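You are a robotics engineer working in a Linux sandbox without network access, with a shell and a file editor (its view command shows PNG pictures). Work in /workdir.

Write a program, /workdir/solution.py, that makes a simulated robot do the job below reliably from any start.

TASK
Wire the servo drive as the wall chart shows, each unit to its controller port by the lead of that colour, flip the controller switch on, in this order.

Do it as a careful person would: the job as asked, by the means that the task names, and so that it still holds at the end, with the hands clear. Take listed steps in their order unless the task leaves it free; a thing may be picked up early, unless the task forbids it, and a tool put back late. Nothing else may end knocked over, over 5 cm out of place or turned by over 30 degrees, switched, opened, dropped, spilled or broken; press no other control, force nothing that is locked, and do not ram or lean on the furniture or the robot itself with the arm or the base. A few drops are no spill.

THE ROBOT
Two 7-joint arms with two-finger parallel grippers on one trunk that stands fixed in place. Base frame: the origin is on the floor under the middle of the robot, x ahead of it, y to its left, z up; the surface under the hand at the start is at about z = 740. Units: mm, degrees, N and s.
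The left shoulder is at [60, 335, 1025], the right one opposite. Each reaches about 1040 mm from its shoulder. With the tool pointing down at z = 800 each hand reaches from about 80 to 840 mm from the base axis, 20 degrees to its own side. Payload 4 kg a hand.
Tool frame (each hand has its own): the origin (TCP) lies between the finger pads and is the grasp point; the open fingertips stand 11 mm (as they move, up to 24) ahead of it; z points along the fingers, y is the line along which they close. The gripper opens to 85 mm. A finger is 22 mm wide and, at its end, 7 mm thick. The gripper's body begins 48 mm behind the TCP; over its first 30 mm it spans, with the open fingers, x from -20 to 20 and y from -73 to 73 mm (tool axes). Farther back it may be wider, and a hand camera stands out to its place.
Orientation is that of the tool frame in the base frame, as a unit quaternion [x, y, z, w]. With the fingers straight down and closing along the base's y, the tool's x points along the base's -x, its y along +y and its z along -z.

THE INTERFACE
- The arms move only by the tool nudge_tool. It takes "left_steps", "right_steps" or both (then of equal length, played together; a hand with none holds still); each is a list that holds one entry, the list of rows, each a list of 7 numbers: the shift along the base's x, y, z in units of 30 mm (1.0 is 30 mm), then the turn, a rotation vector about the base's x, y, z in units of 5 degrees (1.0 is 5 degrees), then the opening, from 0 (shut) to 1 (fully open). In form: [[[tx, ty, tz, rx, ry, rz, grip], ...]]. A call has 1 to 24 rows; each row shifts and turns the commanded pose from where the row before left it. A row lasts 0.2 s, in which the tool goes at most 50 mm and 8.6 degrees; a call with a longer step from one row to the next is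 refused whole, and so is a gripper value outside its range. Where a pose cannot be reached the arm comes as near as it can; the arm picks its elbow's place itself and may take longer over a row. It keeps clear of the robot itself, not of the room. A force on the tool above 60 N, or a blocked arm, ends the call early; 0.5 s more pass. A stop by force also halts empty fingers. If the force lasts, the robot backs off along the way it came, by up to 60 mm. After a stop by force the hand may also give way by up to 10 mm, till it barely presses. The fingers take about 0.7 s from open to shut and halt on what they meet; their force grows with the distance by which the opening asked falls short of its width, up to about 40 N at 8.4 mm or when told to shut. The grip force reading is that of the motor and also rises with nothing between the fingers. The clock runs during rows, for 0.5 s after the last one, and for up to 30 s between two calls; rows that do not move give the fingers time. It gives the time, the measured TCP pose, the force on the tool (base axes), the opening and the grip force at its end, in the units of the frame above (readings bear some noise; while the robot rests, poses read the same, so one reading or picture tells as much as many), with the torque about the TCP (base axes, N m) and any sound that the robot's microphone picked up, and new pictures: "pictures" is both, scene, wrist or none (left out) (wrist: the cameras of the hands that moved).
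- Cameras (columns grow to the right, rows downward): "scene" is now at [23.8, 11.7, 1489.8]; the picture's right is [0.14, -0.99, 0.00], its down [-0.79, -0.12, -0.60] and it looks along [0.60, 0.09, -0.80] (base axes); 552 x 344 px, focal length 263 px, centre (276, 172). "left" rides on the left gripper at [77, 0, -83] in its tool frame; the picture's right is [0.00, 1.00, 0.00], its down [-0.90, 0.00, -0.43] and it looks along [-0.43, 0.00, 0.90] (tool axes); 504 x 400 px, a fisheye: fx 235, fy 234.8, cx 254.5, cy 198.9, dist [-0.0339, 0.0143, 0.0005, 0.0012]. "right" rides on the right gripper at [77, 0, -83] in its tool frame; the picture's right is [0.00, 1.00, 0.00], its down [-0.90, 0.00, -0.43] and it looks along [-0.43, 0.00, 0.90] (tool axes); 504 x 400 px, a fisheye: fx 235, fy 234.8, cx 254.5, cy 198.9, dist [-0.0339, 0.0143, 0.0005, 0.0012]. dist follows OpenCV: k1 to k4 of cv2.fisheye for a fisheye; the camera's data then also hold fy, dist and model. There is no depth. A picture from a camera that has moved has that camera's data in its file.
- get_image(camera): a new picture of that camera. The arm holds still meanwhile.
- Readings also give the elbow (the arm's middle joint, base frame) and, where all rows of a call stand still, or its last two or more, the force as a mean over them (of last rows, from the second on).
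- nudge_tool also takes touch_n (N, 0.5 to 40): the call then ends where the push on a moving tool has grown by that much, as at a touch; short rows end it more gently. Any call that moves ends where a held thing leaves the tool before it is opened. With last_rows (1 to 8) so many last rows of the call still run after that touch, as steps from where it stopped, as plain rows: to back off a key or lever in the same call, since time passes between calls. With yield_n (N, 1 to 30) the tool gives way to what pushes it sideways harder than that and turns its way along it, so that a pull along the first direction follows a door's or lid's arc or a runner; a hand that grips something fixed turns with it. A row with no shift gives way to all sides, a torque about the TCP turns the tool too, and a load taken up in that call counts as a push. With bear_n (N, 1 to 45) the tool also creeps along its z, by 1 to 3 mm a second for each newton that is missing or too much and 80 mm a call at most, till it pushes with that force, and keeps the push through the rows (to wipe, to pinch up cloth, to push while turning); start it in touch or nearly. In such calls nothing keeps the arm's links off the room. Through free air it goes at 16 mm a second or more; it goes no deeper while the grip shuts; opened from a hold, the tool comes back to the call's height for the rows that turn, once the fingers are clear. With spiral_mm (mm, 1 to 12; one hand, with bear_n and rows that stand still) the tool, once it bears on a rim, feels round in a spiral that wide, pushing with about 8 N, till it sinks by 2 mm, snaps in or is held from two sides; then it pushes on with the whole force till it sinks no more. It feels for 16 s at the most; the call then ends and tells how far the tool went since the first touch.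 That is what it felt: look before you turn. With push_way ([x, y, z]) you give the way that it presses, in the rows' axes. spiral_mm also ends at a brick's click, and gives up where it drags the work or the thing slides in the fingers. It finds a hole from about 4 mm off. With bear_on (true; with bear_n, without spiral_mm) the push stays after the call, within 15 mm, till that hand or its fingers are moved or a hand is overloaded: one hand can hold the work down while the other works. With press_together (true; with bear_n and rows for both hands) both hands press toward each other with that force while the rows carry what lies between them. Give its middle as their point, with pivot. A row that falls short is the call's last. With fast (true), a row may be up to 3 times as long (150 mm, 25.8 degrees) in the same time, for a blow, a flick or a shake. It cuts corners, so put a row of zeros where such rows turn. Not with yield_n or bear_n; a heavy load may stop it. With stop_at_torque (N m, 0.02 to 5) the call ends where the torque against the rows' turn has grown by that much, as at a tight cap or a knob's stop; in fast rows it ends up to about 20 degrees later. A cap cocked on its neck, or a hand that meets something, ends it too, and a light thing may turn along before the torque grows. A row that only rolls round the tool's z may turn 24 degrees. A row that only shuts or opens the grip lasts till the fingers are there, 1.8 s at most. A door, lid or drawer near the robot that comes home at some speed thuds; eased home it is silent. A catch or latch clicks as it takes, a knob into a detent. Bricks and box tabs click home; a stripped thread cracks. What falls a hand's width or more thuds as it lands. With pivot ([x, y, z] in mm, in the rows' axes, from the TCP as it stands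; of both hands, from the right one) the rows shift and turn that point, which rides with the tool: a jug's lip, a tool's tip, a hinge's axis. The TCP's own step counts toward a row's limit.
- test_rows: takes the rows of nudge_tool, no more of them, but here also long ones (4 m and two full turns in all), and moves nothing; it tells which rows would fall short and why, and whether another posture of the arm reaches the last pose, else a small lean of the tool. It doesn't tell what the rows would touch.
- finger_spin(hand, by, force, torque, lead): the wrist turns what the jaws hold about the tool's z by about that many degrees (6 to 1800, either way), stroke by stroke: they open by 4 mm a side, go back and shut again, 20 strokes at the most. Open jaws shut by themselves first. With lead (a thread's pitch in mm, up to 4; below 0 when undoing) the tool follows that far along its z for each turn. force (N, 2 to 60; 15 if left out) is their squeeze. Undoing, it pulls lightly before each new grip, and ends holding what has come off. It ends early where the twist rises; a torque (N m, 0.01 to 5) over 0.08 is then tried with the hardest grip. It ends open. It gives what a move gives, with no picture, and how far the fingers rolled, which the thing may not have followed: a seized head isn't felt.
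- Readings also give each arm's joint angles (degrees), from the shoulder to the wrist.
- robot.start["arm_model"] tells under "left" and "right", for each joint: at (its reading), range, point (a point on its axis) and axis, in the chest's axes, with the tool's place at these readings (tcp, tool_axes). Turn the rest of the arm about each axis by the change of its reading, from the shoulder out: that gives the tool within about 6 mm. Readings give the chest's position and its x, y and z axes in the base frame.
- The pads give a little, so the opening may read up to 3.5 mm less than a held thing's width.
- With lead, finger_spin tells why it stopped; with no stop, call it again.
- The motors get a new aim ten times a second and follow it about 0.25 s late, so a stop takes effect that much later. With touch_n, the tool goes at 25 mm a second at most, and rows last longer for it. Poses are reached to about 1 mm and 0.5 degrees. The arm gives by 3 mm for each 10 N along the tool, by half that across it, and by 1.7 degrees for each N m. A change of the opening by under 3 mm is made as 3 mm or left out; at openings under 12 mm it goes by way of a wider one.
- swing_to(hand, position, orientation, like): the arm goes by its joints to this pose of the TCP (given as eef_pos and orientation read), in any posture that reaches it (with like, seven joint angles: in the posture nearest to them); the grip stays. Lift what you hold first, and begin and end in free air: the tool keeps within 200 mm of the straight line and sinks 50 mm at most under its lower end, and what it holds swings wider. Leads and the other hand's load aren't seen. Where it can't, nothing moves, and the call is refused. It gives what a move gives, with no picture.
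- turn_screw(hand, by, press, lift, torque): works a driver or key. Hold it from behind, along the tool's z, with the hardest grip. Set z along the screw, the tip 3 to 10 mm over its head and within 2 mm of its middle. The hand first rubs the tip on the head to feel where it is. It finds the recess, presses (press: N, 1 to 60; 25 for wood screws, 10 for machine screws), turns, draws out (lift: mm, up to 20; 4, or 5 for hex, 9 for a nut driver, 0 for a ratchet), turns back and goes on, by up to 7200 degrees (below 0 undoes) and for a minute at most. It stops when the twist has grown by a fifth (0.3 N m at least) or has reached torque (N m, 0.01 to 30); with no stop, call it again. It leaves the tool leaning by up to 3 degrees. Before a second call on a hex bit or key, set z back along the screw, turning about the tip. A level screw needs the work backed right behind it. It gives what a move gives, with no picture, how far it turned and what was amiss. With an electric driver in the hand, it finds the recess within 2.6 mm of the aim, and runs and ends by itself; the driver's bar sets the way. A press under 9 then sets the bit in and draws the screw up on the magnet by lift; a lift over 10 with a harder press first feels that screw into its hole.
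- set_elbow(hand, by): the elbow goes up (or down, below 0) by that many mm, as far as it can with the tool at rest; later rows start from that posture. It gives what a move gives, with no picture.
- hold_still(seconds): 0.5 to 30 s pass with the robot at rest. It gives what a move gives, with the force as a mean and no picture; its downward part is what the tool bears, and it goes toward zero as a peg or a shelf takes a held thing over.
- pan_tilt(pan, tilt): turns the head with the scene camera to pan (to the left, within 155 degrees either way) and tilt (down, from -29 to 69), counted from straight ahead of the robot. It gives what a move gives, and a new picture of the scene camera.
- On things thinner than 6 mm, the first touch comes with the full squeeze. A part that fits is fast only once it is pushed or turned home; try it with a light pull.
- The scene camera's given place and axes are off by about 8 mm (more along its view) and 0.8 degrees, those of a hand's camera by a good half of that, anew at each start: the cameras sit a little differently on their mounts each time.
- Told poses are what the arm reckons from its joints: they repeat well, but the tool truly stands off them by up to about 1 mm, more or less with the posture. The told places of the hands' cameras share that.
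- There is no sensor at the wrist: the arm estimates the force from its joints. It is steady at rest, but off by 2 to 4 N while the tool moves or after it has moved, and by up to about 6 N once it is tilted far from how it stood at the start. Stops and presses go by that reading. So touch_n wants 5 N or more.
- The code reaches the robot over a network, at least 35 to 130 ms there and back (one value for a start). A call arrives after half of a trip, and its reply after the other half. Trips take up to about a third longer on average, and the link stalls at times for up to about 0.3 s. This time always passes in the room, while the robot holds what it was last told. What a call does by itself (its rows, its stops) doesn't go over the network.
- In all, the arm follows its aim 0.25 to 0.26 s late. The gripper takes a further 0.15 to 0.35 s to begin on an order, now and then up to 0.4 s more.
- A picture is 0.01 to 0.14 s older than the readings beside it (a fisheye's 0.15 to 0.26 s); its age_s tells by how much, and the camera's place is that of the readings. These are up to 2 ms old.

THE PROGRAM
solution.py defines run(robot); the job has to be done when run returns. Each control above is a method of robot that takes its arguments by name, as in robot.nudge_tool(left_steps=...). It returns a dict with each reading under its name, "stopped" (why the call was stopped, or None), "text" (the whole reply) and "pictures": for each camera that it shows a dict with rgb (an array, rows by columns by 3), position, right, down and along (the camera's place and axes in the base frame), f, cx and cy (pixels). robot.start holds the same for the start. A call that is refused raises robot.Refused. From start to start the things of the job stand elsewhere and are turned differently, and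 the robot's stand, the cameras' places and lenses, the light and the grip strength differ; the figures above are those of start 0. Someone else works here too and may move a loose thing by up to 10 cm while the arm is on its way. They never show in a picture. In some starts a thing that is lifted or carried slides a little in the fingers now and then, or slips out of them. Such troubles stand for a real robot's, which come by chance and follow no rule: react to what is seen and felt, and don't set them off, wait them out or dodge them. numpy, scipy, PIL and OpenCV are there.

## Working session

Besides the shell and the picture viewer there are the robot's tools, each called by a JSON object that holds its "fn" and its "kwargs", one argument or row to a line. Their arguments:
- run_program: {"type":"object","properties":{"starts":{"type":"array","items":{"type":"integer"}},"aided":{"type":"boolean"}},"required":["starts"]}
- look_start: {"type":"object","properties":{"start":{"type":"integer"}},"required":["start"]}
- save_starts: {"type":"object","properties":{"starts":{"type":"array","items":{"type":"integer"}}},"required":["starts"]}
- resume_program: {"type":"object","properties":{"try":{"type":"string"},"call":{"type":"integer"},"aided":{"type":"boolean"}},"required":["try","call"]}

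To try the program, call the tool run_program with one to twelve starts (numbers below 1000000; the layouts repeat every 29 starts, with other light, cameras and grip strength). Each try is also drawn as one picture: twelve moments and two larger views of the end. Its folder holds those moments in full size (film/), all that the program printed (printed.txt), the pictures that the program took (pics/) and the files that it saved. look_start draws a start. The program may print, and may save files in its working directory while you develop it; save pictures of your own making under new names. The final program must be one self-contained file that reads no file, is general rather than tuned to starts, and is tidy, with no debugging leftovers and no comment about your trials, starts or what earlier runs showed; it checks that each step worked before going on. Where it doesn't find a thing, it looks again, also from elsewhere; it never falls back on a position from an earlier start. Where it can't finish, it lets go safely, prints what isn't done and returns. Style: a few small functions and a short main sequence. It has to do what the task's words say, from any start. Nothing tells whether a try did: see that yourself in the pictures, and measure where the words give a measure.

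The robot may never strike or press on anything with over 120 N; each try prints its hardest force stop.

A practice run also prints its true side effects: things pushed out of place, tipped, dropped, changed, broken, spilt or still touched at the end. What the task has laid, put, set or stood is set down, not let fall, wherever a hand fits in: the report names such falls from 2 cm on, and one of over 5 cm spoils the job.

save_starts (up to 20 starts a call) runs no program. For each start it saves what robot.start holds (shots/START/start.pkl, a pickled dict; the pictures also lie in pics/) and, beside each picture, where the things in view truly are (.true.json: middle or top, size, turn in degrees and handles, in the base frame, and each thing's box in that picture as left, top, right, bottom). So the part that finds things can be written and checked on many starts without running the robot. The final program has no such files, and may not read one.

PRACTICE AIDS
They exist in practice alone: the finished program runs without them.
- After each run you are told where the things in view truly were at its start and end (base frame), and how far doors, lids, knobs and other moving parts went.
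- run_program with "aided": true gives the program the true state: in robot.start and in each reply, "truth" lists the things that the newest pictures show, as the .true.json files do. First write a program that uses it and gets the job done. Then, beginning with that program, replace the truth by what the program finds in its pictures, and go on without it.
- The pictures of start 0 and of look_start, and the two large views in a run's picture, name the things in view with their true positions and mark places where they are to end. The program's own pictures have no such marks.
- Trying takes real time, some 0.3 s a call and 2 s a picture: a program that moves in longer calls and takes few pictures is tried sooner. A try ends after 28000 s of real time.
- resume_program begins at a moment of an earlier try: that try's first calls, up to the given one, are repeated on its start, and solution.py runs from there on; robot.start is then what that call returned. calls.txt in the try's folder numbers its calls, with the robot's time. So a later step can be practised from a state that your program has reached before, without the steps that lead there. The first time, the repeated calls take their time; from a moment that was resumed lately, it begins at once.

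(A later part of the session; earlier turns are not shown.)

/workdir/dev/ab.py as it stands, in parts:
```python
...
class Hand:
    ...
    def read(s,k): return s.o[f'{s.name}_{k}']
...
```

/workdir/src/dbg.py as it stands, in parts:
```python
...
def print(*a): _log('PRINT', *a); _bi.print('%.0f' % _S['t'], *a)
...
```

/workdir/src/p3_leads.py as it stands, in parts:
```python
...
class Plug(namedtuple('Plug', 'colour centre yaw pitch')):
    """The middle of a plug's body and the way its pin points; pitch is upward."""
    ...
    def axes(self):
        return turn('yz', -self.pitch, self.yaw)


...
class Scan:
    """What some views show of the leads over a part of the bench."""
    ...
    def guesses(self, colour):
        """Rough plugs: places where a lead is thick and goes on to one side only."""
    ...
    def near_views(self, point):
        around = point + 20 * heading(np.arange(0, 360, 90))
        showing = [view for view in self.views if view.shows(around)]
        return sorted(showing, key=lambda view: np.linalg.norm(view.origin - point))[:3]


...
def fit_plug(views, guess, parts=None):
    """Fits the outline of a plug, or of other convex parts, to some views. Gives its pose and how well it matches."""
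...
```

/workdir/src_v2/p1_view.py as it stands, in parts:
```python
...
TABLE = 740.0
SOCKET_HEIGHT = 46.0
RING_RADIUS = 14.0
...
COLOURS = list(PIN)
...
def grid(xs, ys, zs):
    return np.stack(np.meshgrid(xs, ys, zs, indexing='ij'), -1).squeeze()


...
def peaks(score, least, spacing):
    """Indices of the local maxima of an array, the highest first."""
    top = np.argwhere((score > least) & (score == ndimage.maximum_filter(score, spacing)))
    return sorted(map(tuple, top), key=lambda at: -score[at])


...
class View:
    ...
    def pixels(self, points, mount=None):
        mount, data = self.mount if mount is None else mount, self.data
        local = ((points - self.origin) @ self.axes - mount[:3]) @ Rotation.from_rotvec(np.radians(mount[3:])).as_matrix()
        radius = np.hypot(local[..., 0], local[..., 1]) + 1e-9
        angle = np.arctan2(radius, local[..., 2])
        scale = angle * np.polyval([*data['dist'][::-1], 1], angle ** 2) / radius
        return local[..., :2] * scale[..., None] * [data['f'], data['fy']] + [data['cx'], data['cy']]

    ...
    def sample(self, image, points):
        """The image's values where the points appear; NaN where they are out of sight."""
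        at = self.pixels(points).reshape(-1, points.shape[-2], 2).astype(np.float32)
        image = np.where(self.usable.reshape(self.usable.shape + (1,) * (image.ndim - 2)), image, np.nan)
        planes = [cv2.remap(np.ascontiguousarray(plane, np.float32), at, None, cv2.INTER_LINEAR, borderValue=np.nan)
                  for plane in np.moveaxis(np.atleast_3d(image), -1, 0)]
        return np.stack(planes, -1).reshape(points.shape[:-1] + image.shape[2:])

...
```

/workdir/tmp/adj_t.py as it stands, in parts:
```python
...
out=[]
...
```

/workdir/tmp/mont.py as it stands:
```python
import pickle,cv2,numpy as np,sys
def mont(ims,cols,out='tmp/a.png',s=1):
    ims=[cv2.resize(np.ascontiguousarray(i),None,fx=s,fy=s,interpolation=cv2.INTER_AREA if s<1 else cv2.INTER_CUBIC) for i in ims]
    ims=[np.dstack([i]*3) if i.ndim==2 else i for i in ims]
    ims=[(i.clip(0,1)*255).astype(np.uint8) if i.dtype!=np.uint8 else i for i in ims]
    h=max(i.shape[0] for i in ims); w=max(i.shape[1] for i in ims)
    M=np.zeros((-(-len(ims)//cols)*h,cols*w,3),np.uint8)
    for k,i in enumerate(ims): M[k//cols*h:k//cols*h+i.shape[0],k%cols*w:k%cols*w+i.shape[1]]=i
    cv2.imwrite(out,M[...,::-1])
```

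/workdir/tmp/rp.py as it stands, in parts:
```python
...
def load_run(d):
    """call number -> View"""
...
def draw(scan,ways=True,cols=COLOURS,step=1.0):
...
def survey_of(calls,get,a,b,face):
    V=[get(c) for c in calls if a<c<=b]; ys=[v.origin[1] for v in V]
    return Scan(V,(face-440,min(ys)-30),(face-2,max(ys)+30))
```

View /workdir/tmp/a.png

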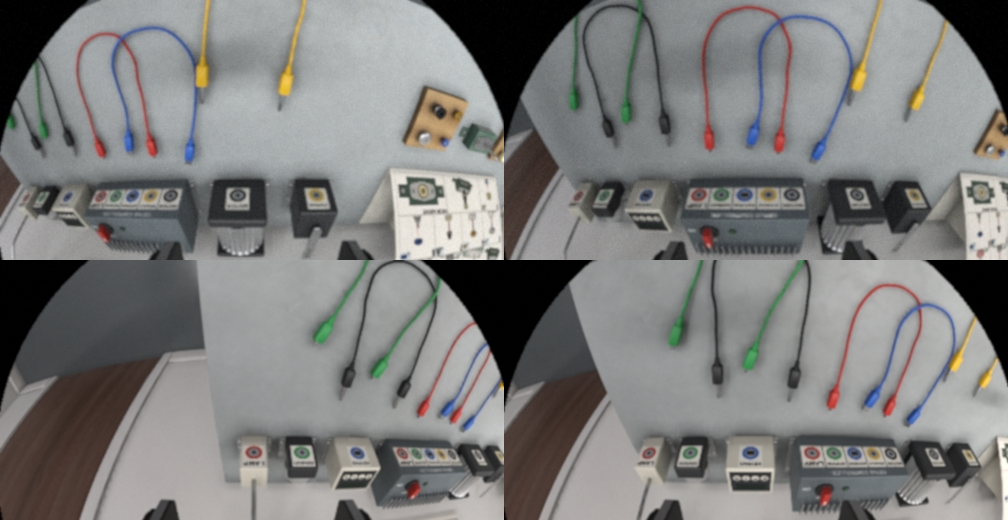

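```bash
cd /workdir && cat > tmp/tre.py <<'E'
exec(open('tmp/rp.py').read())
def score(view, face, y, step=1):
    span = np.arange(-18, 18.1, step)
    radius = np.hypot(*np.meshgrid(span, span))
    pattern = np.select([radius < 2.5, radius < 9, radius < RING_RADIUS], [0, 0.45, 0], 1).astype(np.float32)
    counted = ((radius < 2.5) | ((radius > 6.5) & (radius < 17.5))).astype(np.float32)
    plane = grid(face, y + np.arange(-35, 35, step), TABLE + SOCKET_HEIGHT + np.arange(-26, 26.1, step))
    image = view.sample(view.rgb.min(2), plane)
    s = cv2.matchTemplate(np.nan_to_num(image), pattern, cv2.TM_CCOEFF_NORMED, mask=counted)
    return np.nanmax(s), np.isnan(image).mean()
ims=[]
for r,face,y in (('018_start107',633,405),('014_start105',583,405),('014_start102',683,455)):
    calls,get=load_run('runs/'+r)
    for c in calls[:12]:
        v=get(c); v.mount=np.zeros(6)
        if 'left' in v.file:
            print(r,v.origin,np.round(score(v,face,y),2).tolist())
            P=grid(face,y+np.arange(40,-40,-.5),786+np.arange(35,-35,-.5)); ims.append(np.nan_to_num(v.sample(v.rgb,P)).transpose(1,0,2).astype(np.uint8))
mont(ims,6)
E
python3 tmp/tre.py
```

```text
018_start107 [ 336.1  298.7 1042.6] [0.67, 0.0]
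018_start107 [ 335.7  100.1 1041.9] [0.55, 0.0]
018_start107 [ 286.5  300.3 1042. ] [0.69, 0.0]
018_start107 [ 284.6   99.4 1041.9] [0.57, 0.0]
018_start107 [ 386.1  299.  1043. ] [0.71, 0.0]
018_start107 [ 385.2   99.1 1041.6] [0.56, 0.0]
014_start105 [ 335.9  300.8 1041.9] [0.75, 0.0]
014_start105 [ 335.5  100.7 1041.9] [0.66, 0.0]
014_start105 [ 286.   300.  1041.9] [0.75, 0.0]
014_start105 [ 285.6  100.  1041.6] [0.66, 0.0]
014_start105 [ 386.3  299.4 1042.9] [0.77, 0.0]
014_start105 [ 385.5  101.1 1042.6] [0.62, 0.0]
014_start102 [ 334.5  298.9 1041.2] [0.69, 0.01]
014_start102 [ 334.3   99.4 1042.3] [0.57, 0.0]
014_start102 [ 284.9  300.4 1041.4] [0.32, 0.63]
014_start102 [ 284.4   98.5 1041.9] [0.13, 0.45]
014_start102 [ 384.2  298.7 1041.1] [0.76, 0.0]
014_start102 [ 385.    99.6 1041.6] [0.6, 0.0]
```

View /workdir/tmp/a.png

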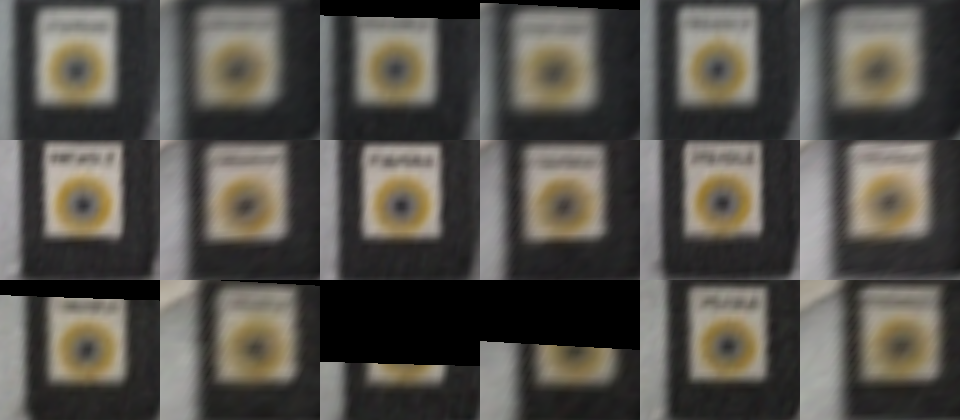

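```bash
cd /workdir && F='plug_grasp (\|< aim\|< insert True\|> insert\|push_home\|still_seated'; W=200 ./lg 018_start106 0 1190 | grep -v "$F"; echo; W=200 ./lg 018_start129 0 320 | grep -v "$F";  W=120 ./lg 018_start129 740 1500 | grep -v "$F"
```

```text
 1 11.5 SWING left [ -65.6 35.2 -82.4 100.7 -139.4 -67.7 -25.6] None
 2 26.7 SWING right [ -65.7 35.8 -83.1 100.7 -138.7 -68.2 -26.4] None
 58 81.8 MOUNT left [-2.804, -2.356, 5.046, -0.097, 0.102, -0.191] SOCKETS [683. 786.] [-269.9 -19.9 -350.7 -59.9 -164.2 20.1 100.8 221. 60.3 355.7]
 58 81.8 MOUNT right [0.186, -1.414, -6.699, 0.505, 0.137, -0.147] SOCKETS [681.9 786. ] [-268.5 -19. -350.9 -58.9 -163.9 21. 101.1 221.2 61. 360.1]
 94 115.9 SURVEY 58 94 green -156,-325,7/-11 -135,-217,7/-11 | red -51,-90,8/-3 -47,22,8/-8 | blue -149,66,8/-1 -163,172,7/6 | black -149,-125,6/-31 -96,-31,6/-29 | yellow -75,235,8/12 -98,343,8/12
 94 115.9 > lay (yellow[584.2 303.7 747.9] yaw 12 pitch 0.4 [584.2 371. 0. ] 14 ())
 150 182.2 SURVEY 114 150 green -156,-325,6/-11 -135,-217,7/-11 | red -51,-89,8/-3 -48,22,8/-8 | blue -149,66,8/-1 -162,172,8/6 | black -150,-125,5/-31 -96,-30,6/-28 | yellow -74,237,8/-6 -100,411,8/5
 150 182.2 > lay (yellow[607.7 197.6 748.2] yaw -6 pitch 0.5 [582.2 261. 0. ] 20)
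 206 245.5 SURVEY 170 206 green -155,-325,6/-11 -135,-217,6/-11 | red -51,-89,8/-3 -47,23,8/-8 | blue -150,66,8/-1 -162,173,8/6 | black -149,-125,5/-31 -96,-30,6/-29 | yellow -99,301,8/3 -99,410,8/14
 206 245.5 > lay (black[586.1 -69.1 745.6] yaw -29 pitch 1.1 [586.1 283.6 0. ] 14 ([511.9 455.7 825. ]))
 263 338.0 SURVEY 227 263 green -156,-326,5/-11 -135,-217,6/-11 | red -88,33,8/-42 -123,53,9/-32 | blue -141,117,8/-0 -163,176,8/-13 | black -98,344,7/-3 | yellow -99,301,8/4 -99,410,8/14
 263 338.0 > lay (red[558.5 13.7 749.1] yaw -32 pitch -3.1 [558.5 131. 0. ] 14 ())
 319 404.2 SURVEY 283 319 green -156,-325,6/-11 -135,-217,7/-11 | red -79,51,8/-21 -82,169,9/19 | blue -140,117,8/2 -163,176,7/-14 | black -100,344,7/-4 | yellow -99,301,8/4 -98,410,8/14
 319 404.2 > plug_in (green[ 546.9 -255.6 746.9] yaw -11 pitch -0.5 1 14)
 379 478.1 SURVEY 344 379 green -150,-306,6/-78 | red -80,51,8/-21 -83,168,9/19 | blue -140,117,8/2 -163,176,7/-14 | black -192,74,7/-61 -100,344,7/-5 | yellow -99,301,8/4 -99,410,8/13
 379 478.1 > plug_in (green[ 532.2 -344.9 745.9] yaw -78 pitch 3.9 0 20)
 441 550.7 SURVEY 406 441 red -80,51,8/-21 -83,169,9/19 | blue -140,117,7/2 -163,176,7/-14 | black -192,74,7/-62 -101,344,7/-5 | yellow -99,301,8/4 -99,410,8/14
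 441 550.7 > plug_in (red[602.2 11.6 748.3] yaw -21 pitch -0.4 0 14)
 503 634.9 SURVEY 468 503 red -140,62,9/69 | blue -140,114,8/15 -161,174,8/-8 | black -179,-124,9/-96 -114,308,8/45 | yellow -99,289,9/6 -99,410,8/14
 503 634.9 > plug_in (red[541.4 22.8 748.9] yaw 69 pitch 1.1 1 20)
 565 710.4 SURVEY 530 565 blue -140,114,8/15 -161,174,7/-8 | black -142,-115,9/-103 -113,307,8/45 | yellow -99,289,9/6 -99,410,8/14
 565 710.4 > plug_in (blue[542.1 74.5 747.8] yaw 15 pitch -0.3 0 14)
 626 790.4 SURVEY 591 626 blue -149,184,9/55 | black -114,-122,8/-75 -126,297,10/57 | yellow -98,283,8/9 -98,410,8/13
 626 790.4 > plug_in (blue[533. 145.2 748.6] yaw 55 pitch -2.9 1 20)
 687 864.4 SURVEY 652 687 black -114,-122,8/-75 -126,297,10/57 | yellow -98,283,8/9 -99,410,8/14
 687 864.4 > plug_in (black[ 567.6 -161.1 747.8] yaw -75 pitch 1.6 0 14)
 702 892.7 > put_back (right black[ 567.6 -161.1 747.8] yaw -75 pitch 1.6 [-7. 0. 23.5])
 706 901.7 ! plug_in the black plug was held back or lost on the way
 742 930.5 SURVEY 706 742 black -103,-68,15/-55 -126,297,10/57 | yellow -98,283,8/9 -99,410,8/13
 742 930.5 > plug_in (black[ 578.6 -107.3 754.9] yaw -55 pitch -7.7 0 20)
 753 941.7 ! plug_in the black plug is not where it was seen
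 787 968.0 SURVEY 753 787 black -104,-68,16/-57 -126,297,10/57 | yellow -98,283,8/9 -99,410,8/14
 787 968.0 > plug_in (black[555.9 258. 749.9] yaw 57 pitch -10.7 1 26)
 797 976.7 ! plug_grasp the black plug has no room round it
 797 976.7 ! plug_in the black plug has no room round it
 797 976.7 > fish (black way[542.9 238.3 758.5]..[534.3 -68.1 759.1])
 842 1025.9 SURVEY 806 842 black -104,-68,15/-56 -140,216,8/10 | yellow -126,185,8/-34 -99,410,8/14
 842 1025.9 > plug_in (black[ 578.2 -107.2 755.4] yaw -56 pitch -7.2 0 32)
 852 1036.1 ! plug_in the black plug is not where it was seen
 886 1063.7 SURVEY 852 886 black -103,-68,15/-56 -140,216,9/11 | yellow -127,185,8/-34 -99,410,8/14
 886 1063.7 > plug_in (black[ 578.4 -107.3 755.1] yaw -56 pitch -7.8 0 38)
 897 1074.4 ! plug_in the black plug is not where it was seen
 931 1101.6 SURVEY 897 931 black -104,-69,15/-53 -140,216,8/11 | yellow -127,185,8/-34 -99,410,9/14
 931 1101.6 > plug_in (black[541.5 176.6 747.9] yaw 11 pitch -8.8 1 44)
 994 1176.0 SURVEY 959 994 black -103,-69,15/-55 | yellow -126,186,7/-32 -99,410,8/14
 994 1176.0 > plug_in (black[ 578.7 -107.9 755.1] yaw -55 pitch -7.1 0 50)
1004 1185.0 ! plug_in the black plug is not where it was seen

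 1 13.2 SWING left [ -65.7 35.4 -82.4 100.6 -139.5 -67.8 -25.5] None
 2 25.3 SWING right [ -65.5 35.1 -82.1 100.6 -139.7 -67.7 -25.5] None
 58 82.6 MOUNT left [3.626, 2.397, -2.269, -0.25, 0.166, 0.222] SOCKETS [634.3 786. ] [-321.6 -72.1 -400. -112.5 -216.9 -31.9 48.5 169.5 8.2 304.3]
 58 82.6 MOUNT right [-0.513, -0.813, -0.722, -0.141, -0.193, -0.066] SOCKETS [632.9 786. ] [-321.4 -70.8 -403.1 -110.8 -216.5 -30.7 49.3 169.8 9.4 299. ]
 94 116.7 SURVEY 58 94 green -93,-199,7/-16 -43,-94,8/-7 | red -66,91,8/-5 -56,201,8/-5 | blue -130,172,7/-16 -98,278,8/-17 | black -71,-166,5/-8 | yellow -129,326,8/-7 -116,435,9/-7
 94 116.7 < side_of (black[ 562.2 -256.6 745.3] yaw -8 pitch -1.9) 0
 94 116.7 > lay (black[ 562.2 -256.6 745.3] yaw -8 pitch -1.9 [562.2 227.1 0. ] 14)
 109 138.0 ! lay the black plug is not where it was seen
 143 165.7 SURVEY 109 143 green -93,-199,7/-16 -43,-93,7/-7 | red -67,91,8/-5 -57,201,9/-5 | blue -130,172,8/-16 -97,277,8/-17 | black -71,-165,5/-10 | yellow -129,326,8/-7 -115,435,9/-7
 143 165.7 < side_of (black[ 561.9 -256.2 744.9] yaw -10 pitch -0.7) 0
 143 165.7 > lay (black[ 561.9 -256.2 744.9] yaw -10 pitch -0.7 [561.9 226.6 0. ] 20)
 158 185.8 ! lay the black plug is not where it was seen
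 192 213.9 SURVEY 158 192 green -93,-199,7/-16 -43,-93,7/-7 | red -67,91,9/-5 -57,201,9/-5 | blue -130,172,8/-16 -97,277,8/-18 | black -70,-165,5/-10 -68,-56,6/-2 | yellow -128,326,8/-7 -115,435,9/-7
 192 213.9 > lay (black[ 564.9 -146.9 746.4] yaw -2 pitch 0.9 [564.9 336.4 0. ] 26 ([462.9 404.3 825. ]))
 203 226.2 ! lay the black plug is not where it was seen
 237 254.0 SURVEY 203 237 green -93,-199,7/-16 -43,-93,7/-7 | red -67,91,8/-5 -57,201,8/-5 | blue -130,172,8/-16 -97,278,8/-17 | black -71,-165,5/-10 | yellow -129,326,8/-7 -115,435,9/-7
 237 254.0 < side_of (black[ 561.8 -256. 745.3] yaw -10 pitch -1.3) 0
 237 254.0 > lay (black[ 561.8 -256. 745.3] yaw -10 pitch -1.3 [561.8 226.7 0. ] 32)
 252 273.8 ! lay the black plug is not where it was seen
 286 301.0 SURVEY 252 286 green -93,-199,7/-16 -43,-93,7/-7 | red -67,91,8/-5 -57,201,8/-5 | blue -131,172,7/-16 -97,278,8/-18 | black | yellow -129,326,8/-7 -115,435,9/-7
 286 301.0 > plug_in (green[ 539.8 -290. 747.1] yaw -16 pitch 0.1 0 14)
 652 749.1 SURVEY 617 652 black | yellow -129,326,8/-7 -116,435,9/-7
 687 781.6 SURVEY 652 687 black | yellow -129,326,9/-7 -116,435,9/-7
 722 814.4 SURVEY 687 722 black | yellow -129,326,8/-7 -115,435,9/-7
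 757 847.0 SURVEY 722 757 black | yellow -129,326,8/-7 -115,435,8/-7
 792 879.9 SURVEY 757 792 black | yellow -129,326,8/-7 -115,435,9/-7
 827 912.7 SURVEY 792 827 black | yellow -129,326,9/-7 -115,435,9/-7
 862 945.3 SURVEY 827 862 black | yellow -129,326,8/-7 -115,435,9/-7
 897 977.8 SURVEY 862 897 black | yellow -129,326,9/-7 -116,435,9/-7
 897 977.8 > plug_in (yellow[517.4 344.2 749.4] yaw -7 pitch -0.6 1 14)
 962 1053.1 SURVEY 927 962 black | yellow -129,326,8/-7
 962 1053.1 > plug_in (yellow[504.2 234.9 748.1] yaw -7 pitch -0.4 0 20)
 992 1106.1 > check_seats ()
1121 1292.9 SURVEY 1085 1121 black 
1155 1323.1 SURVEY 1121 1155 black -71,-165,5/-9
1155 1323.1 < side_of (black[ 562. -256. 745.2] yaw -9 pitch -1.6) 0
1155 1323.1 > plug_in (black[ 562. -256. 745.2] yaw -9 pitch -1.6 0 20)
1218 1403.7 SURVEY 1183 1218 black -143,81,10/65
1218 1403.7 > plug_in (black[489.4 -9.4 749.8] yaw 65 pitch -1.0 1 26)
1253 1465.0 > check_seats ()
```

```bash
cd /workdir && cat > tmp/blk.py <<'E'
exec(open('tmp/rp.py').read())
ims=[]
for r,a,b,pt in (('018_start129',94,109,[562,-256,746]),('018_start106',742,753,[578.6,-107,755]),('018_start112',None,None,None)):
    calls,get=load_run('runs/'+r)
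    if a is None:
        L=open('runs/'+r+'/log.txt').read().split('\n'); i=[k for k,l in enumerate(L) if 'not where' in l][0]; b=int(L[i].split()[0])
        l=[l for l in L[:i] if '> inspect' in l][-1]; a=int(l.split()[0]); pt=[float(x) for x in re.search(r'\[(.*?)\]',l)[1].split()]
    V=[get(c) for c in calls if a<c<=b]; pt=np.array(pt,float)
    sc=Scan(V,pt-90,pt+np.array([60,90,90]))
    print(r,len(V),pt)
    for g in sc.guesses('black'):
        n=sc.near_views(g.centre)
        print('  guess',g.centre,g.yaw, [(f[0].centre,round(f[0].yaw),round(f[1],2)) for f in [fit_plug(n,g)]] if len(n)>1 else None)
    for v in V[:2]:
        ims+= [v.rgb[:240,100:400].astype(np.uint8),(v.shares[:240,100:400,3]*255).astype(np.uint8)]
mont(ims,4)
E
python3 tmp/blk.py
```

```text
018_start129 3 [ 562. -256.  746.]
  guess [ 620. -316.  762.] -90 None
  guess [ 620. -316.  762.] 90 None
  guess [ 578. -260.  742.] -30 [(array([ 575.5, -259.9,  736.3]), -24, np.float64(0.49))]
018_start106 3 [ 578.6 -107.   755. ]
  guess [ 582.6 -107.   766. ] -10 [(array([ 573.4, -102.6,  762.2]), -33, np.float64(0.69))]
018_start112 3 [411.2 -45.7 746.5]
```

View /workdir/tmp/a.png

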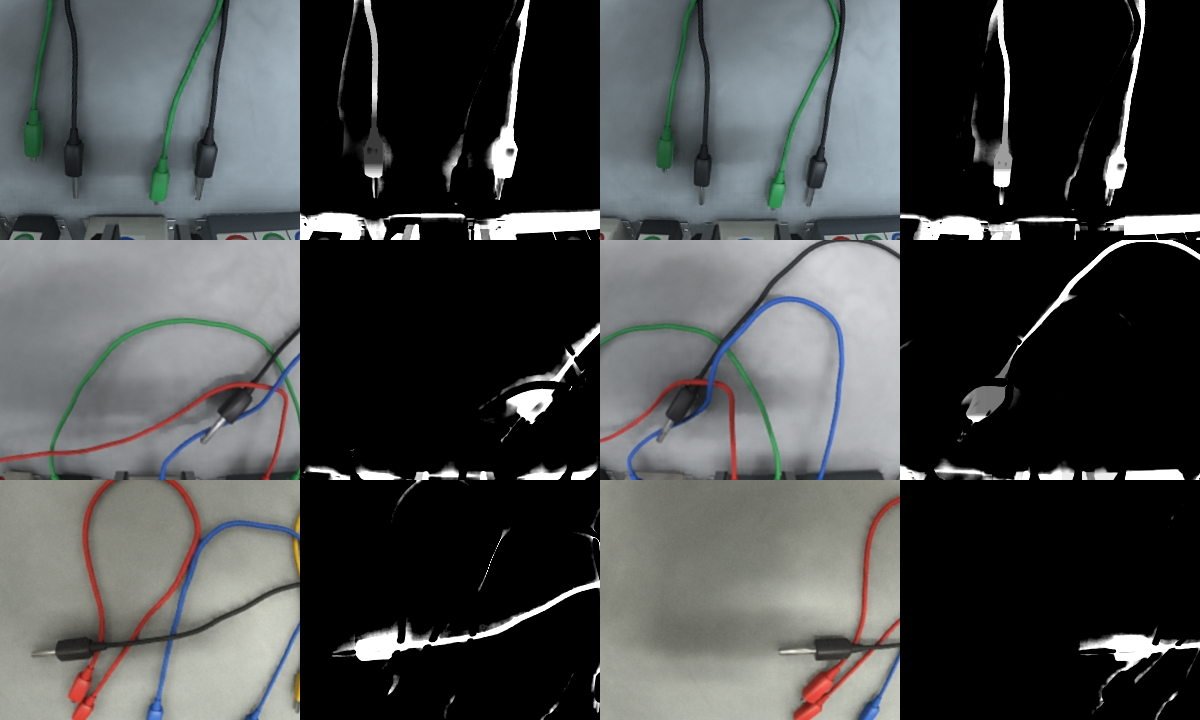

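```bash
cd /workdir && cat > tmp/ds.py <<'E'
exec(open('tmp/rp.py').read())
def truth(start):
    T={c:[] for c in COLOURS}
    for f in glob.glob(f'shots/{start%29}/**/*.true.json',recursive=True):
        d=json.load(open(f))
        for t in (d if isinstance(d,list) else d['things']):
            n=t['name'].split()
            if len(n)==2 and n[1]=='plug' and all(np.linalg.norm(np.subtract(t['centre'],q[0]))>5 for q in T[n[0]]): T[n[0]].append((np.array(t['centre']),t))
    return T
def inspections(r,colour=None):
    """(first call, last call, point, colour, yaw, outcome)"""
    L=open(r+'/log.txt').read().split('\n'); out=[]; cur=None
    for i,l in enumerate(L):
        m=re.search(r'> (?:lay|plug_in) +\((\w+)\[(.*?)\] yaw ([-\d]+) pitch ([-\d.]+)',l)
        if m: cur=(m[1],np.array(m[2].split(),float),float(m[3]),float(m[4]))
        if '> inspect' in l:
            j=next(j for j in range(i,len(L)) if 'plug_grasp' in L[j] or ' ! ' in L[j])
            if colour in (None,cur[0]): out.append((int(l.split()[0]),int(L[j].split()[0]),Plug(*cur),'not where' not in L[j]))
    return out
def surveys(r):
    return [(int(a),int(b)) for a,b in re.findall(r'SURVEY (\d+) (\d+)',open(r+'/log.txt').read())]
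def face_of(r):
    return float(re.search(r'SOCKETS \[([\d.]+)',open(r+'/log.txt').read())[1])
RUNS=[r for r in sorted(glob.glob('runs/01[48]_*')) if 'MOUNT' in open(r+'/log.txt').read()]
E
python3 - <<'E'
exec(open('tmp/ds.py').read())
print(truth(129)['black'])
ims=[]
for r in RUNS:
    calls,get=load_run(r); I=inspections(r,'black')
    a,b,p,ok=I[0]; V=[get(c) for c in calls if a<c<=b]; s=''
    for v in V:
        rgb=cv2.GaussianBlur(v.rgb,(0,0),.5); plain=rgb[v.usable]; plain=plain[plain.sum(1)>np.percentile(plain.sum(1),50)]; white=np.median(plain,0)
        n=rgb/white; ra=cv2.morphologyEx(np.minimum(n.min(2),1.1),cv2.MORPH_CLOSE,np.ones((45,45)))
        body=p.centre+grid(np.arange(-8,12,2),np.arange(-3,4,2),4).reshape(-1,3)@p.axes.T
        halo=p.centre+grid(np.arange(-8,12,2),[-14,14],-7).reshape(-1,3)@p.axes.T
        f=lambda im,P:np.nanmedian(v.sample(im,P[None]))
        s+=' | w%3.0f ra%.2f b%.2f h%.2f'%(white.mean(),f(ra,body),f(n.max(2),body),f(n.max(2),halo))
    print(r[-3:],len(I),sum(not i[3] for i in I),s)
E
```

```text
[(array([ 573., -146.,  748.]), {'name': 'black plug', 'centre': [573.0, -146.0, 748.0], 'size': [16.0, 16.0, 72.0], 'yaw': -92.0, 'tilt': 90, 'foot_top_z': [740.0, 756.0], 'box': [302, 160, 308, 177]}), (array([ 570., -256.,  748.]), {'name': 'black plug', 'centre': [570.0, -256.0, 748.0], 'size': [16.0, 16.0, 72.0], 'yaw': -100.0, 'tilt': 90, 'foot_top_z': [740.0, 756.0], 'box': [334, 159, 339, 175]})]
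100 7 0  | w130 ra0.69 b0.24 h0.52 | w135 ra0.89 b0.82 h0.63 | w132 ra0.69 b0.50 h0.62
101 3 0  | w122 ra0.75 b0.23 h0.43 | w108 ra0.93 b0.37 h0.75 | w114 ra0.82 b0.31 h0.66
102 4 0  | w161 ra0.66 b0.21 h0.47 | w153 ra0.98 b0.44 h0.74 | w149 ra0.75 b0.37 h0.61
103 2 0  | w149 ra0.82 b0.29 h0.55 | w160 ra0.89 b0.29 h0.56 | w154 ra0.94 b0.59 h0.76
104 7 0  | w155 ra0.74 b0.27 h0.48 | w146 ra0.95 b0.42 h0.78 | w161 ra0.83 b0.35 h0.63
106 15 11  | w175 ra0.64 b0.24 h0.44 | w153 ra0.98 b0.43 h0.68 | w149 ra0.77 b0.37 h0.64
108 3 0  | w122 ra0.75 b0.30 h0.51 | w119 ra0.97 b0.35 h0.82 | w122 ra0.82 b0.39 h0.67
109 5 0  | w156 ra0.66 b0.22 h0.38 | w137 ra0.94 b0.44 h0.82 | w134 ra0.73 b0.35 h0.65
110 4 0  | w135 ra0.77 b0.29 h0.51 | w115 ra0.92 b0.39 h0.76 | w116 ra0.81 b0.37 h0.65
111 4 0  | w170 ra0.67 b0.25 h0.47 | w146 ra1.00 b0.39 h0.81 | w151 ra0.79 b0.36 h0.65
112 7 3  | w155 ra0.73 b0.29 h0.48 | w144 ra1.03 b0.41 h0.87 | w151 ra0.71 b0.35 h0.57
113 5 0  | w135 ra0.68 b0.32 h0.53 | w121 ra0.92 b0.39 h0.75 | w117 ra0.79 b0.40 h0.64
114 5 0  | w144 ra0.72 b0.31 h0.43 | w147 ra1.06 b0.41 h0.90 | w154 ra0.75 b0.35 h0.65
115 3 0  | w130 ra0.76 b0.29 h0.54 | w121 ra0.93 b0.36 h0.79 | w129 ra0.81 b0.29 h0.60 | w136 ra0.75 b0.31 h0.48
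129 6 4  | w150 ra0.53 b0.24 h0.41 | w159 ra0.63 b0.28 h0.52 | w157 ra0.61 b0.30 h0.45
133 3 0  | w143 ra0.67 b0.25 h0.44 | w137 ra0.98 b0.39 h0.83 | w128 ra0.83 b0.39 h0.64
```

```bash
cd /workdir && F='plug_grasp (\|< aim\|< insert True\|> insert\|push_home\|still_seated\|SWING\|MOUNT\|! plug_grasp'; W=190 ./lg 018_start109 0 1660 | grep -v "$F"; python3 - <<'E'
exec(open('tmp/ds.py').read())
r='runs/018_start109'; calls,get=load_run(r); S=surveys(r); f=face_of(r); print(len(S))
ims=[draw(survey_of(calls,get,*S[k],f),ways=False,step=1.6)[:230] for k in (0,2,3,8,11,13,16,len(S)-1)]
mont(ims,2)
E
```

```text
 94 110.2 SURVEY 58 94 green -96,-326,6/11 -118,-218,7/11 | red -61,50,9/3 -66,159,9/3 | blue -208,85,9/-2 -202,195,9/-2 | black -115,-172,5/9 -131,-63,6/10 | yellow -70,272,9/5 -80,381,9/5
 94 110.2 > lay (yellow[610.9 182.1 748.9] yaw 5 pitch 0.7 [601.4 210.4 0. ] 14)
 150 171.4 SURVEY 114 150 green -96,-326,6/11 -118,-218,7/11 | red -61,50,9/3 -66,159,9/3 | blue -208,85,9/-2 -202,195,9/-2 | black -115,-172,5/10 -131,-63,6/10 | yellow -89,310,8/6 -80,382,
 150 171.4 > lay (black[ 549.7 -152.5 745.8] yaw 10 pitch 0.4 [549.7 255. 0. ] 14 ([511. 404.6 825. ]))
 207 262.5 SURVEY 171 207 green -96,-326,5/11 -118,-218,6/11 | red -62,50,9/2 -66,160,9/1 | blue -213,145,10/18 -202,195,8/-2 | black -152,346,7/-3 | yellow -89,310,8/6 -80,382,9/5
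 207 262.5 > plug_in (green[ 563.5 -307.3 746.2] yaw 11 pitch -0.5 1 14)
 268 338.5 SURVEY 233 268 green -94,-306,6/-67 | red -62,49,9/2 -67,159,9/0 | blue -213,145,10/18 -202,194,8/-2 | black -152,346,7/-3 | yellow -90,310,8/6 -80,382,9/5
 268 338.5 > plug_in (green[ 587. -395.2 745.7] yaw -67 pitch 2.8 0 20)
 330 411.4 SURVEY 295 330 red -63,50,9/2 -66,159,9/0 | blue -214,145,10/18 -203,194,9/-2 | black -152,346,7/-3 | yellow -89,310,8/6 -80,382,9/5
 330 411.4 > plug_in (red[618.4 -40.1 749.4] yaw 2 pitch 2.0 0 14)
 393 494.8 SURVEY 358 393 red -112,75,10/67 | blue -132,-26,9/-10 -200,194,9/23 | black -152,324,7/39 | yellow -89,309,8/11 -80,382,8/5
 393 494.8 > plug_in (red[569.3 -14.2 750.1] yaw 67 pitch 0.4 1 20)
 454 566.4 SURVEY 419 454 blue -80,-42,10/-15 -198,195,10/41 | black -151,320,7/46 | yellow -89,310,9/11 -80,382,9/5
 454 566.4 > plug_in (blue[483.5 104.8 749.5] yaw 41 pitch -1.0 1 14)
 514 638.8 SURVEY 479 514 blue -80,-42,11/-14 | black -155,308,12/46 | yellow -88,309,9/12 -80,382,9/5
 514 638.8 > plug_in (blue[ 600.9 -131.4 750.6] yaw -14 pitch -5.7 0 20)
 524 648.6 ! plug_in the blue plug has no room round it
 524 648.6 > fish (blue way[ 577.7 -125.6 753.4]..[617.3 -29.2 784.8])
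 569 695.4 SURVEY 533 569 blue -140,-24,8/-9 | black -125,-53,10/-39 -155,308,10/45 | yellow -89,309,8/11 -80,382,9/5
 569 695.4 > plug_in (blue[ 541.5 -113.4 748.5] yaw -9 pitch 0.4 0 26)
 580 707.2 ! plug_in the blue plug has no room round it
 580 707.2 > fish (blue way[ 517.8 -109.6 747.7]..[614.8 -28.5 783.5])
 625 754.5 SURVEY 589 625 blue -195,-9,8/-12 | black -127,-55,10/-32 -155,308,10/45 | yellow -89,310,8/12 -80,382,9/5
 625 754.5 > plug_in (blue[485.7 -98.8 747.9] yaw -12 pitch 1.7 0 32)
 690 832.1 SURVEY 655 690 black -148,193,9/88 | yellow -83,247,10/59 -80,379,9/30
 690 832.1 < side_of (black[532.9 103.2 749.5] yaw 88 pitch 3.2) 1
 690 832.1 > plug_in (black[532.9 103.2 749.5] yaw 88 pitch 3.2 1 14)
 756 911.0 SURVEY 721 756 black -113,-88,7/-11 | yellow -78,248,8/39 -80,379,9/31
 756 911.0 > plug_in (black[ 568.1 -177.2 747.2] yaw -11 pitch -6.9 0 20)
 766 919.4 ! plug_in the black plug has no room round it
 766 919.4 > fish (black way[ 544.7 -172.7 754. ]..[619.7 166. 788.1])
 811 967.6 SURVEY 775 811 black -113,-85,7/-18 | yellow -78,248,9/39 -80,379,9/31
 811 967.6 > plug_in (black[ 568.1 -174.9 746.8] yaw -18 pitch -3.8 0 26)
 822 978.9 ! plug_in the black plug has no room round it
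 822 978.9 > fish (black way[ 545.3 -167.6 736.2]..[622.3 168.1 774.3])
 867 1028.5 SURVEY 831 867 black | yellow -78,249,9/40 -80,379,9/31
 867 1028.5 > fish (black way[ 528.4 -124.4 750.1]..[645.1 170.4 786.2])
 912 1080.4 SURVEY 877 912 black -120,38,6/-42 | yellow -78,248,9/37 -81,379,9/31
 912 1080.4 > plug_in (black[561.4 -51.6 745.6] yaw -42 pitch -1.5 0 38)
 985 1187.3 < insert False
 985 1187.3 > put_back (right black[561.4 -51.6 745.6] yaw -42 pitch -1.5 [-7. 0. 23.5])
 990 1198.1 ! plug_in the black plug did not go in
1025 1226.4 SURVEY 990 1025 black | yellow -77,249,8/35 -80,379,8/31
1025 1226.4 > fish (black way[613.4 9.5 745.4]..[645.1 170.4 786.8])
1070 1276.8 SURVEY 1034 1070 black | yellow -77,249,8/36 -81,379,9/31
1070 1276.8 > fish (black way[605.2 35.5 758. ]..[645.1 170.4 785.4])
1116 1328.5 SURVEY 1080 1116 black | yellow -77,249,9/36 -81,379,9/31
1116 1328.5 > plug_in (yellow[600.4 288.9 749.5] yaw 31 pitch 1.0 1 14)
1178 1396.9 SURVEY 1143 1178 black | yellow -69,252,8/-7
1178 1396.9 > plug_in (yellow[611.9 162.5 747.9] yaw -7 pitch -0.1 0 20)
1205 1442.4 > check_seats ()
1333 1627.4 SURVEY 1297 1333 black 
1333 1627.4 > fish (black way[682.8 460.5 759.1]..[645.1 170.4 785.4])
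1333 1627.4 ! fish the black cord cannot be taken
1367 1657.2 SURVEY 1333 1367 black 
1367 1657.2 > fish (black way[666.4 464.2 759.1]..[645.1 170.4 785.4])
1367 1657.2 ! fish the black cord cannot be taken
26
```

View /workdir/tmp/a.png

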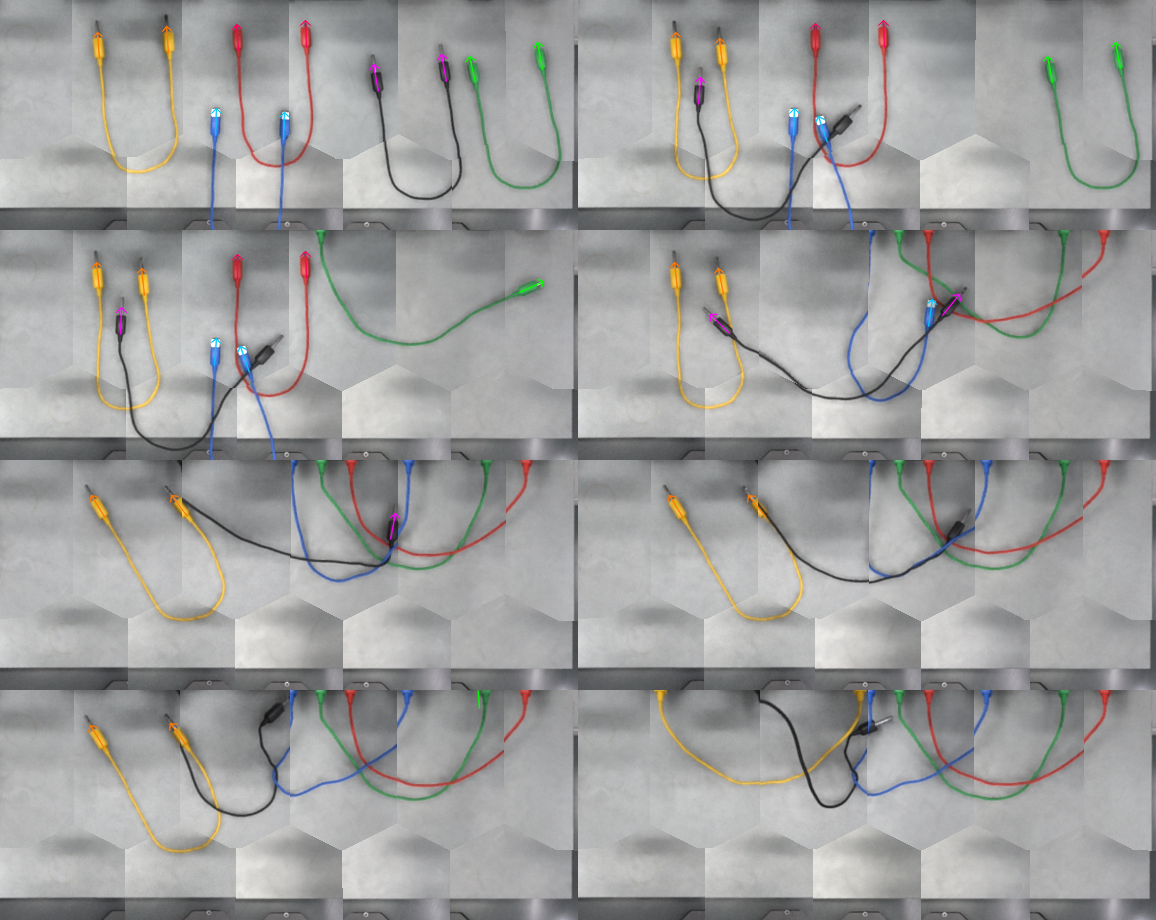

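```bash
cd /workdir && python3 - <<'E'
exec(open('tmp/ds.py').read())
r='runs/018_start109'; calls,get=load_run(r); S=surveys(r); f=face_of(r)
ims=[]
for k,pt in ((2,(465,25)),(13,(560,-110)),(16,(625,-10))):
    sc=survey_of(calls,get,*S[k],f); print(k)
    own = sc.shares[:, :, 3:, 3]; thick=ndimage.gaussian_filter(own, (2, 2, 1))
    print('  peaks',[(sc.points[i,j,kk+3].astype(int).tolist(),round(float(thick[i,j,kk]),2)) for i,j,kk in peaks(thick,0.3,(9,9,40))[:8]])
    for g in sc.guesses('black'):
        n=sc.near_views(g.centre)
        print('  guess',g.centre,g.yaw, [(f_[0].centre,round(f_[0].yaw),round(f_[1],2)) for f_ in [fit_plug(n,g)]] if len(n)>1 else None)
    for v in sc.near_views(np.r_[pt,748.]):
        c=v.pixels(np.r_[pt,748.]).astype(int); crop=lambda im:np.pad(im,[(50,50),(50,50)]+[(0,0)]*(im.ndim-2))[c[1]:c[1]+100,c[0]:c[0]+100]
        ims+=[crop(v.rgb).astype(np.uint8),crop(v.shares[...,3]*255).astype(np.uint8)]
    while len(ims)%6: ims.append(np.zeros((100,100),np.uint8))
mont(ims,6,s=2)
E
```

```text
2
  peaks [([680, -89, 762], 0.97), ([534, 255, 742], 0.96), ([680, 169, 766], 0.95), ([680, 193, 766], 0.94), ([680, -7, 762], 0.94), ([680, -41, 762], 0.94), ([680, 25, 762], 0.93), ([680, 51, 762], 0.93)]
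  guess [680.1 -89.  762. ] -90 None
  guess [680.1 -89.  762. ] 90 None
  guess [534.1 255.  742. ] 0 [(array([529. , 256. , 746.6]), -3, np.float64(0.86))]
  guess [680.1 169.  766. ] 90 None
  guess [680.1 169.  766. ] 270 None
  guess [680.1 193.  766. ] 90 None
  guess [680.1 193.  766. ] 270 None
  guess [680.1  -7.  762. ] -90 None
  guess [680.1  -7.  762. ] 90 None
  guess [680.1 -41.  762. ] -90 None
  guess [680.1 -41.  762. ] 90 None
13
  peaks [([680, 171, 766], 0.99), ([680, 189, 770], 0.97), ([680, 53, 766], 0.92), ([680, 291, 766], 0.92), ([668, 105, 790], 0.81), ([662, 7, 790], 0.8), ([574, -154, 750], 0.79), ([662, -356, 790], 0.78)]
  guess [680.1 171.1 766. ] 90 None
  guess [680.1 171.1 766. ] 270 None
  guess [680.1 189.1 770. ] 90 None
  guess [680.1 189.1 770. ] 270 None
  guess [680.1  53.1 766. ] 90 None
  guess [680.1  53.1 766. ] 270 None
  guess [680.1 291.1 766. ] -90 None
  guess [680.1 291.1 766. ] 90 None
  guess [668.1 105.1 790. ] -100 None
  guess [668.1 105.1 790. ] 80 None
  guess [662.1   7.1 790. ] -110 None
  guess [662.1   7.1 790. ] 70 None
16
  peaks [([680, 170, 766], 0.99), ([680, 190, 770], 0.97), ([680, 290, 766], 0.92), ([680, 56, 766], 0.91), ([680, 108, 774], 0.89), ([680, -275, 774], 0.79), ([680, -367, 766], 0.72), ([662, -357, 790], 0.71)]
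  guess [680.1 170.1 766. ] -90 None
  guess [680.1 170.1 766. ] 90 None
  guess [680.1 190.1 770. ] 90 None
  guess [680.1 190.1 770. ] 270 None
  guess [680.1 290.1 766. ] -90 None
  guess [680.1 290.1 766. ] 90 None
  guess [680.1  56.1 766. ] 90 None
  guess [680.1  56.1 766. ] 270 None
  guess [680.1 108.1 774. ] -90 None
  guess [680.1 108.1 774. ] 90 None
  guess [ 680.1 -275.9  774. ] 90 None
  guess [ 680.1 -275.9  774. ] 270 None
```

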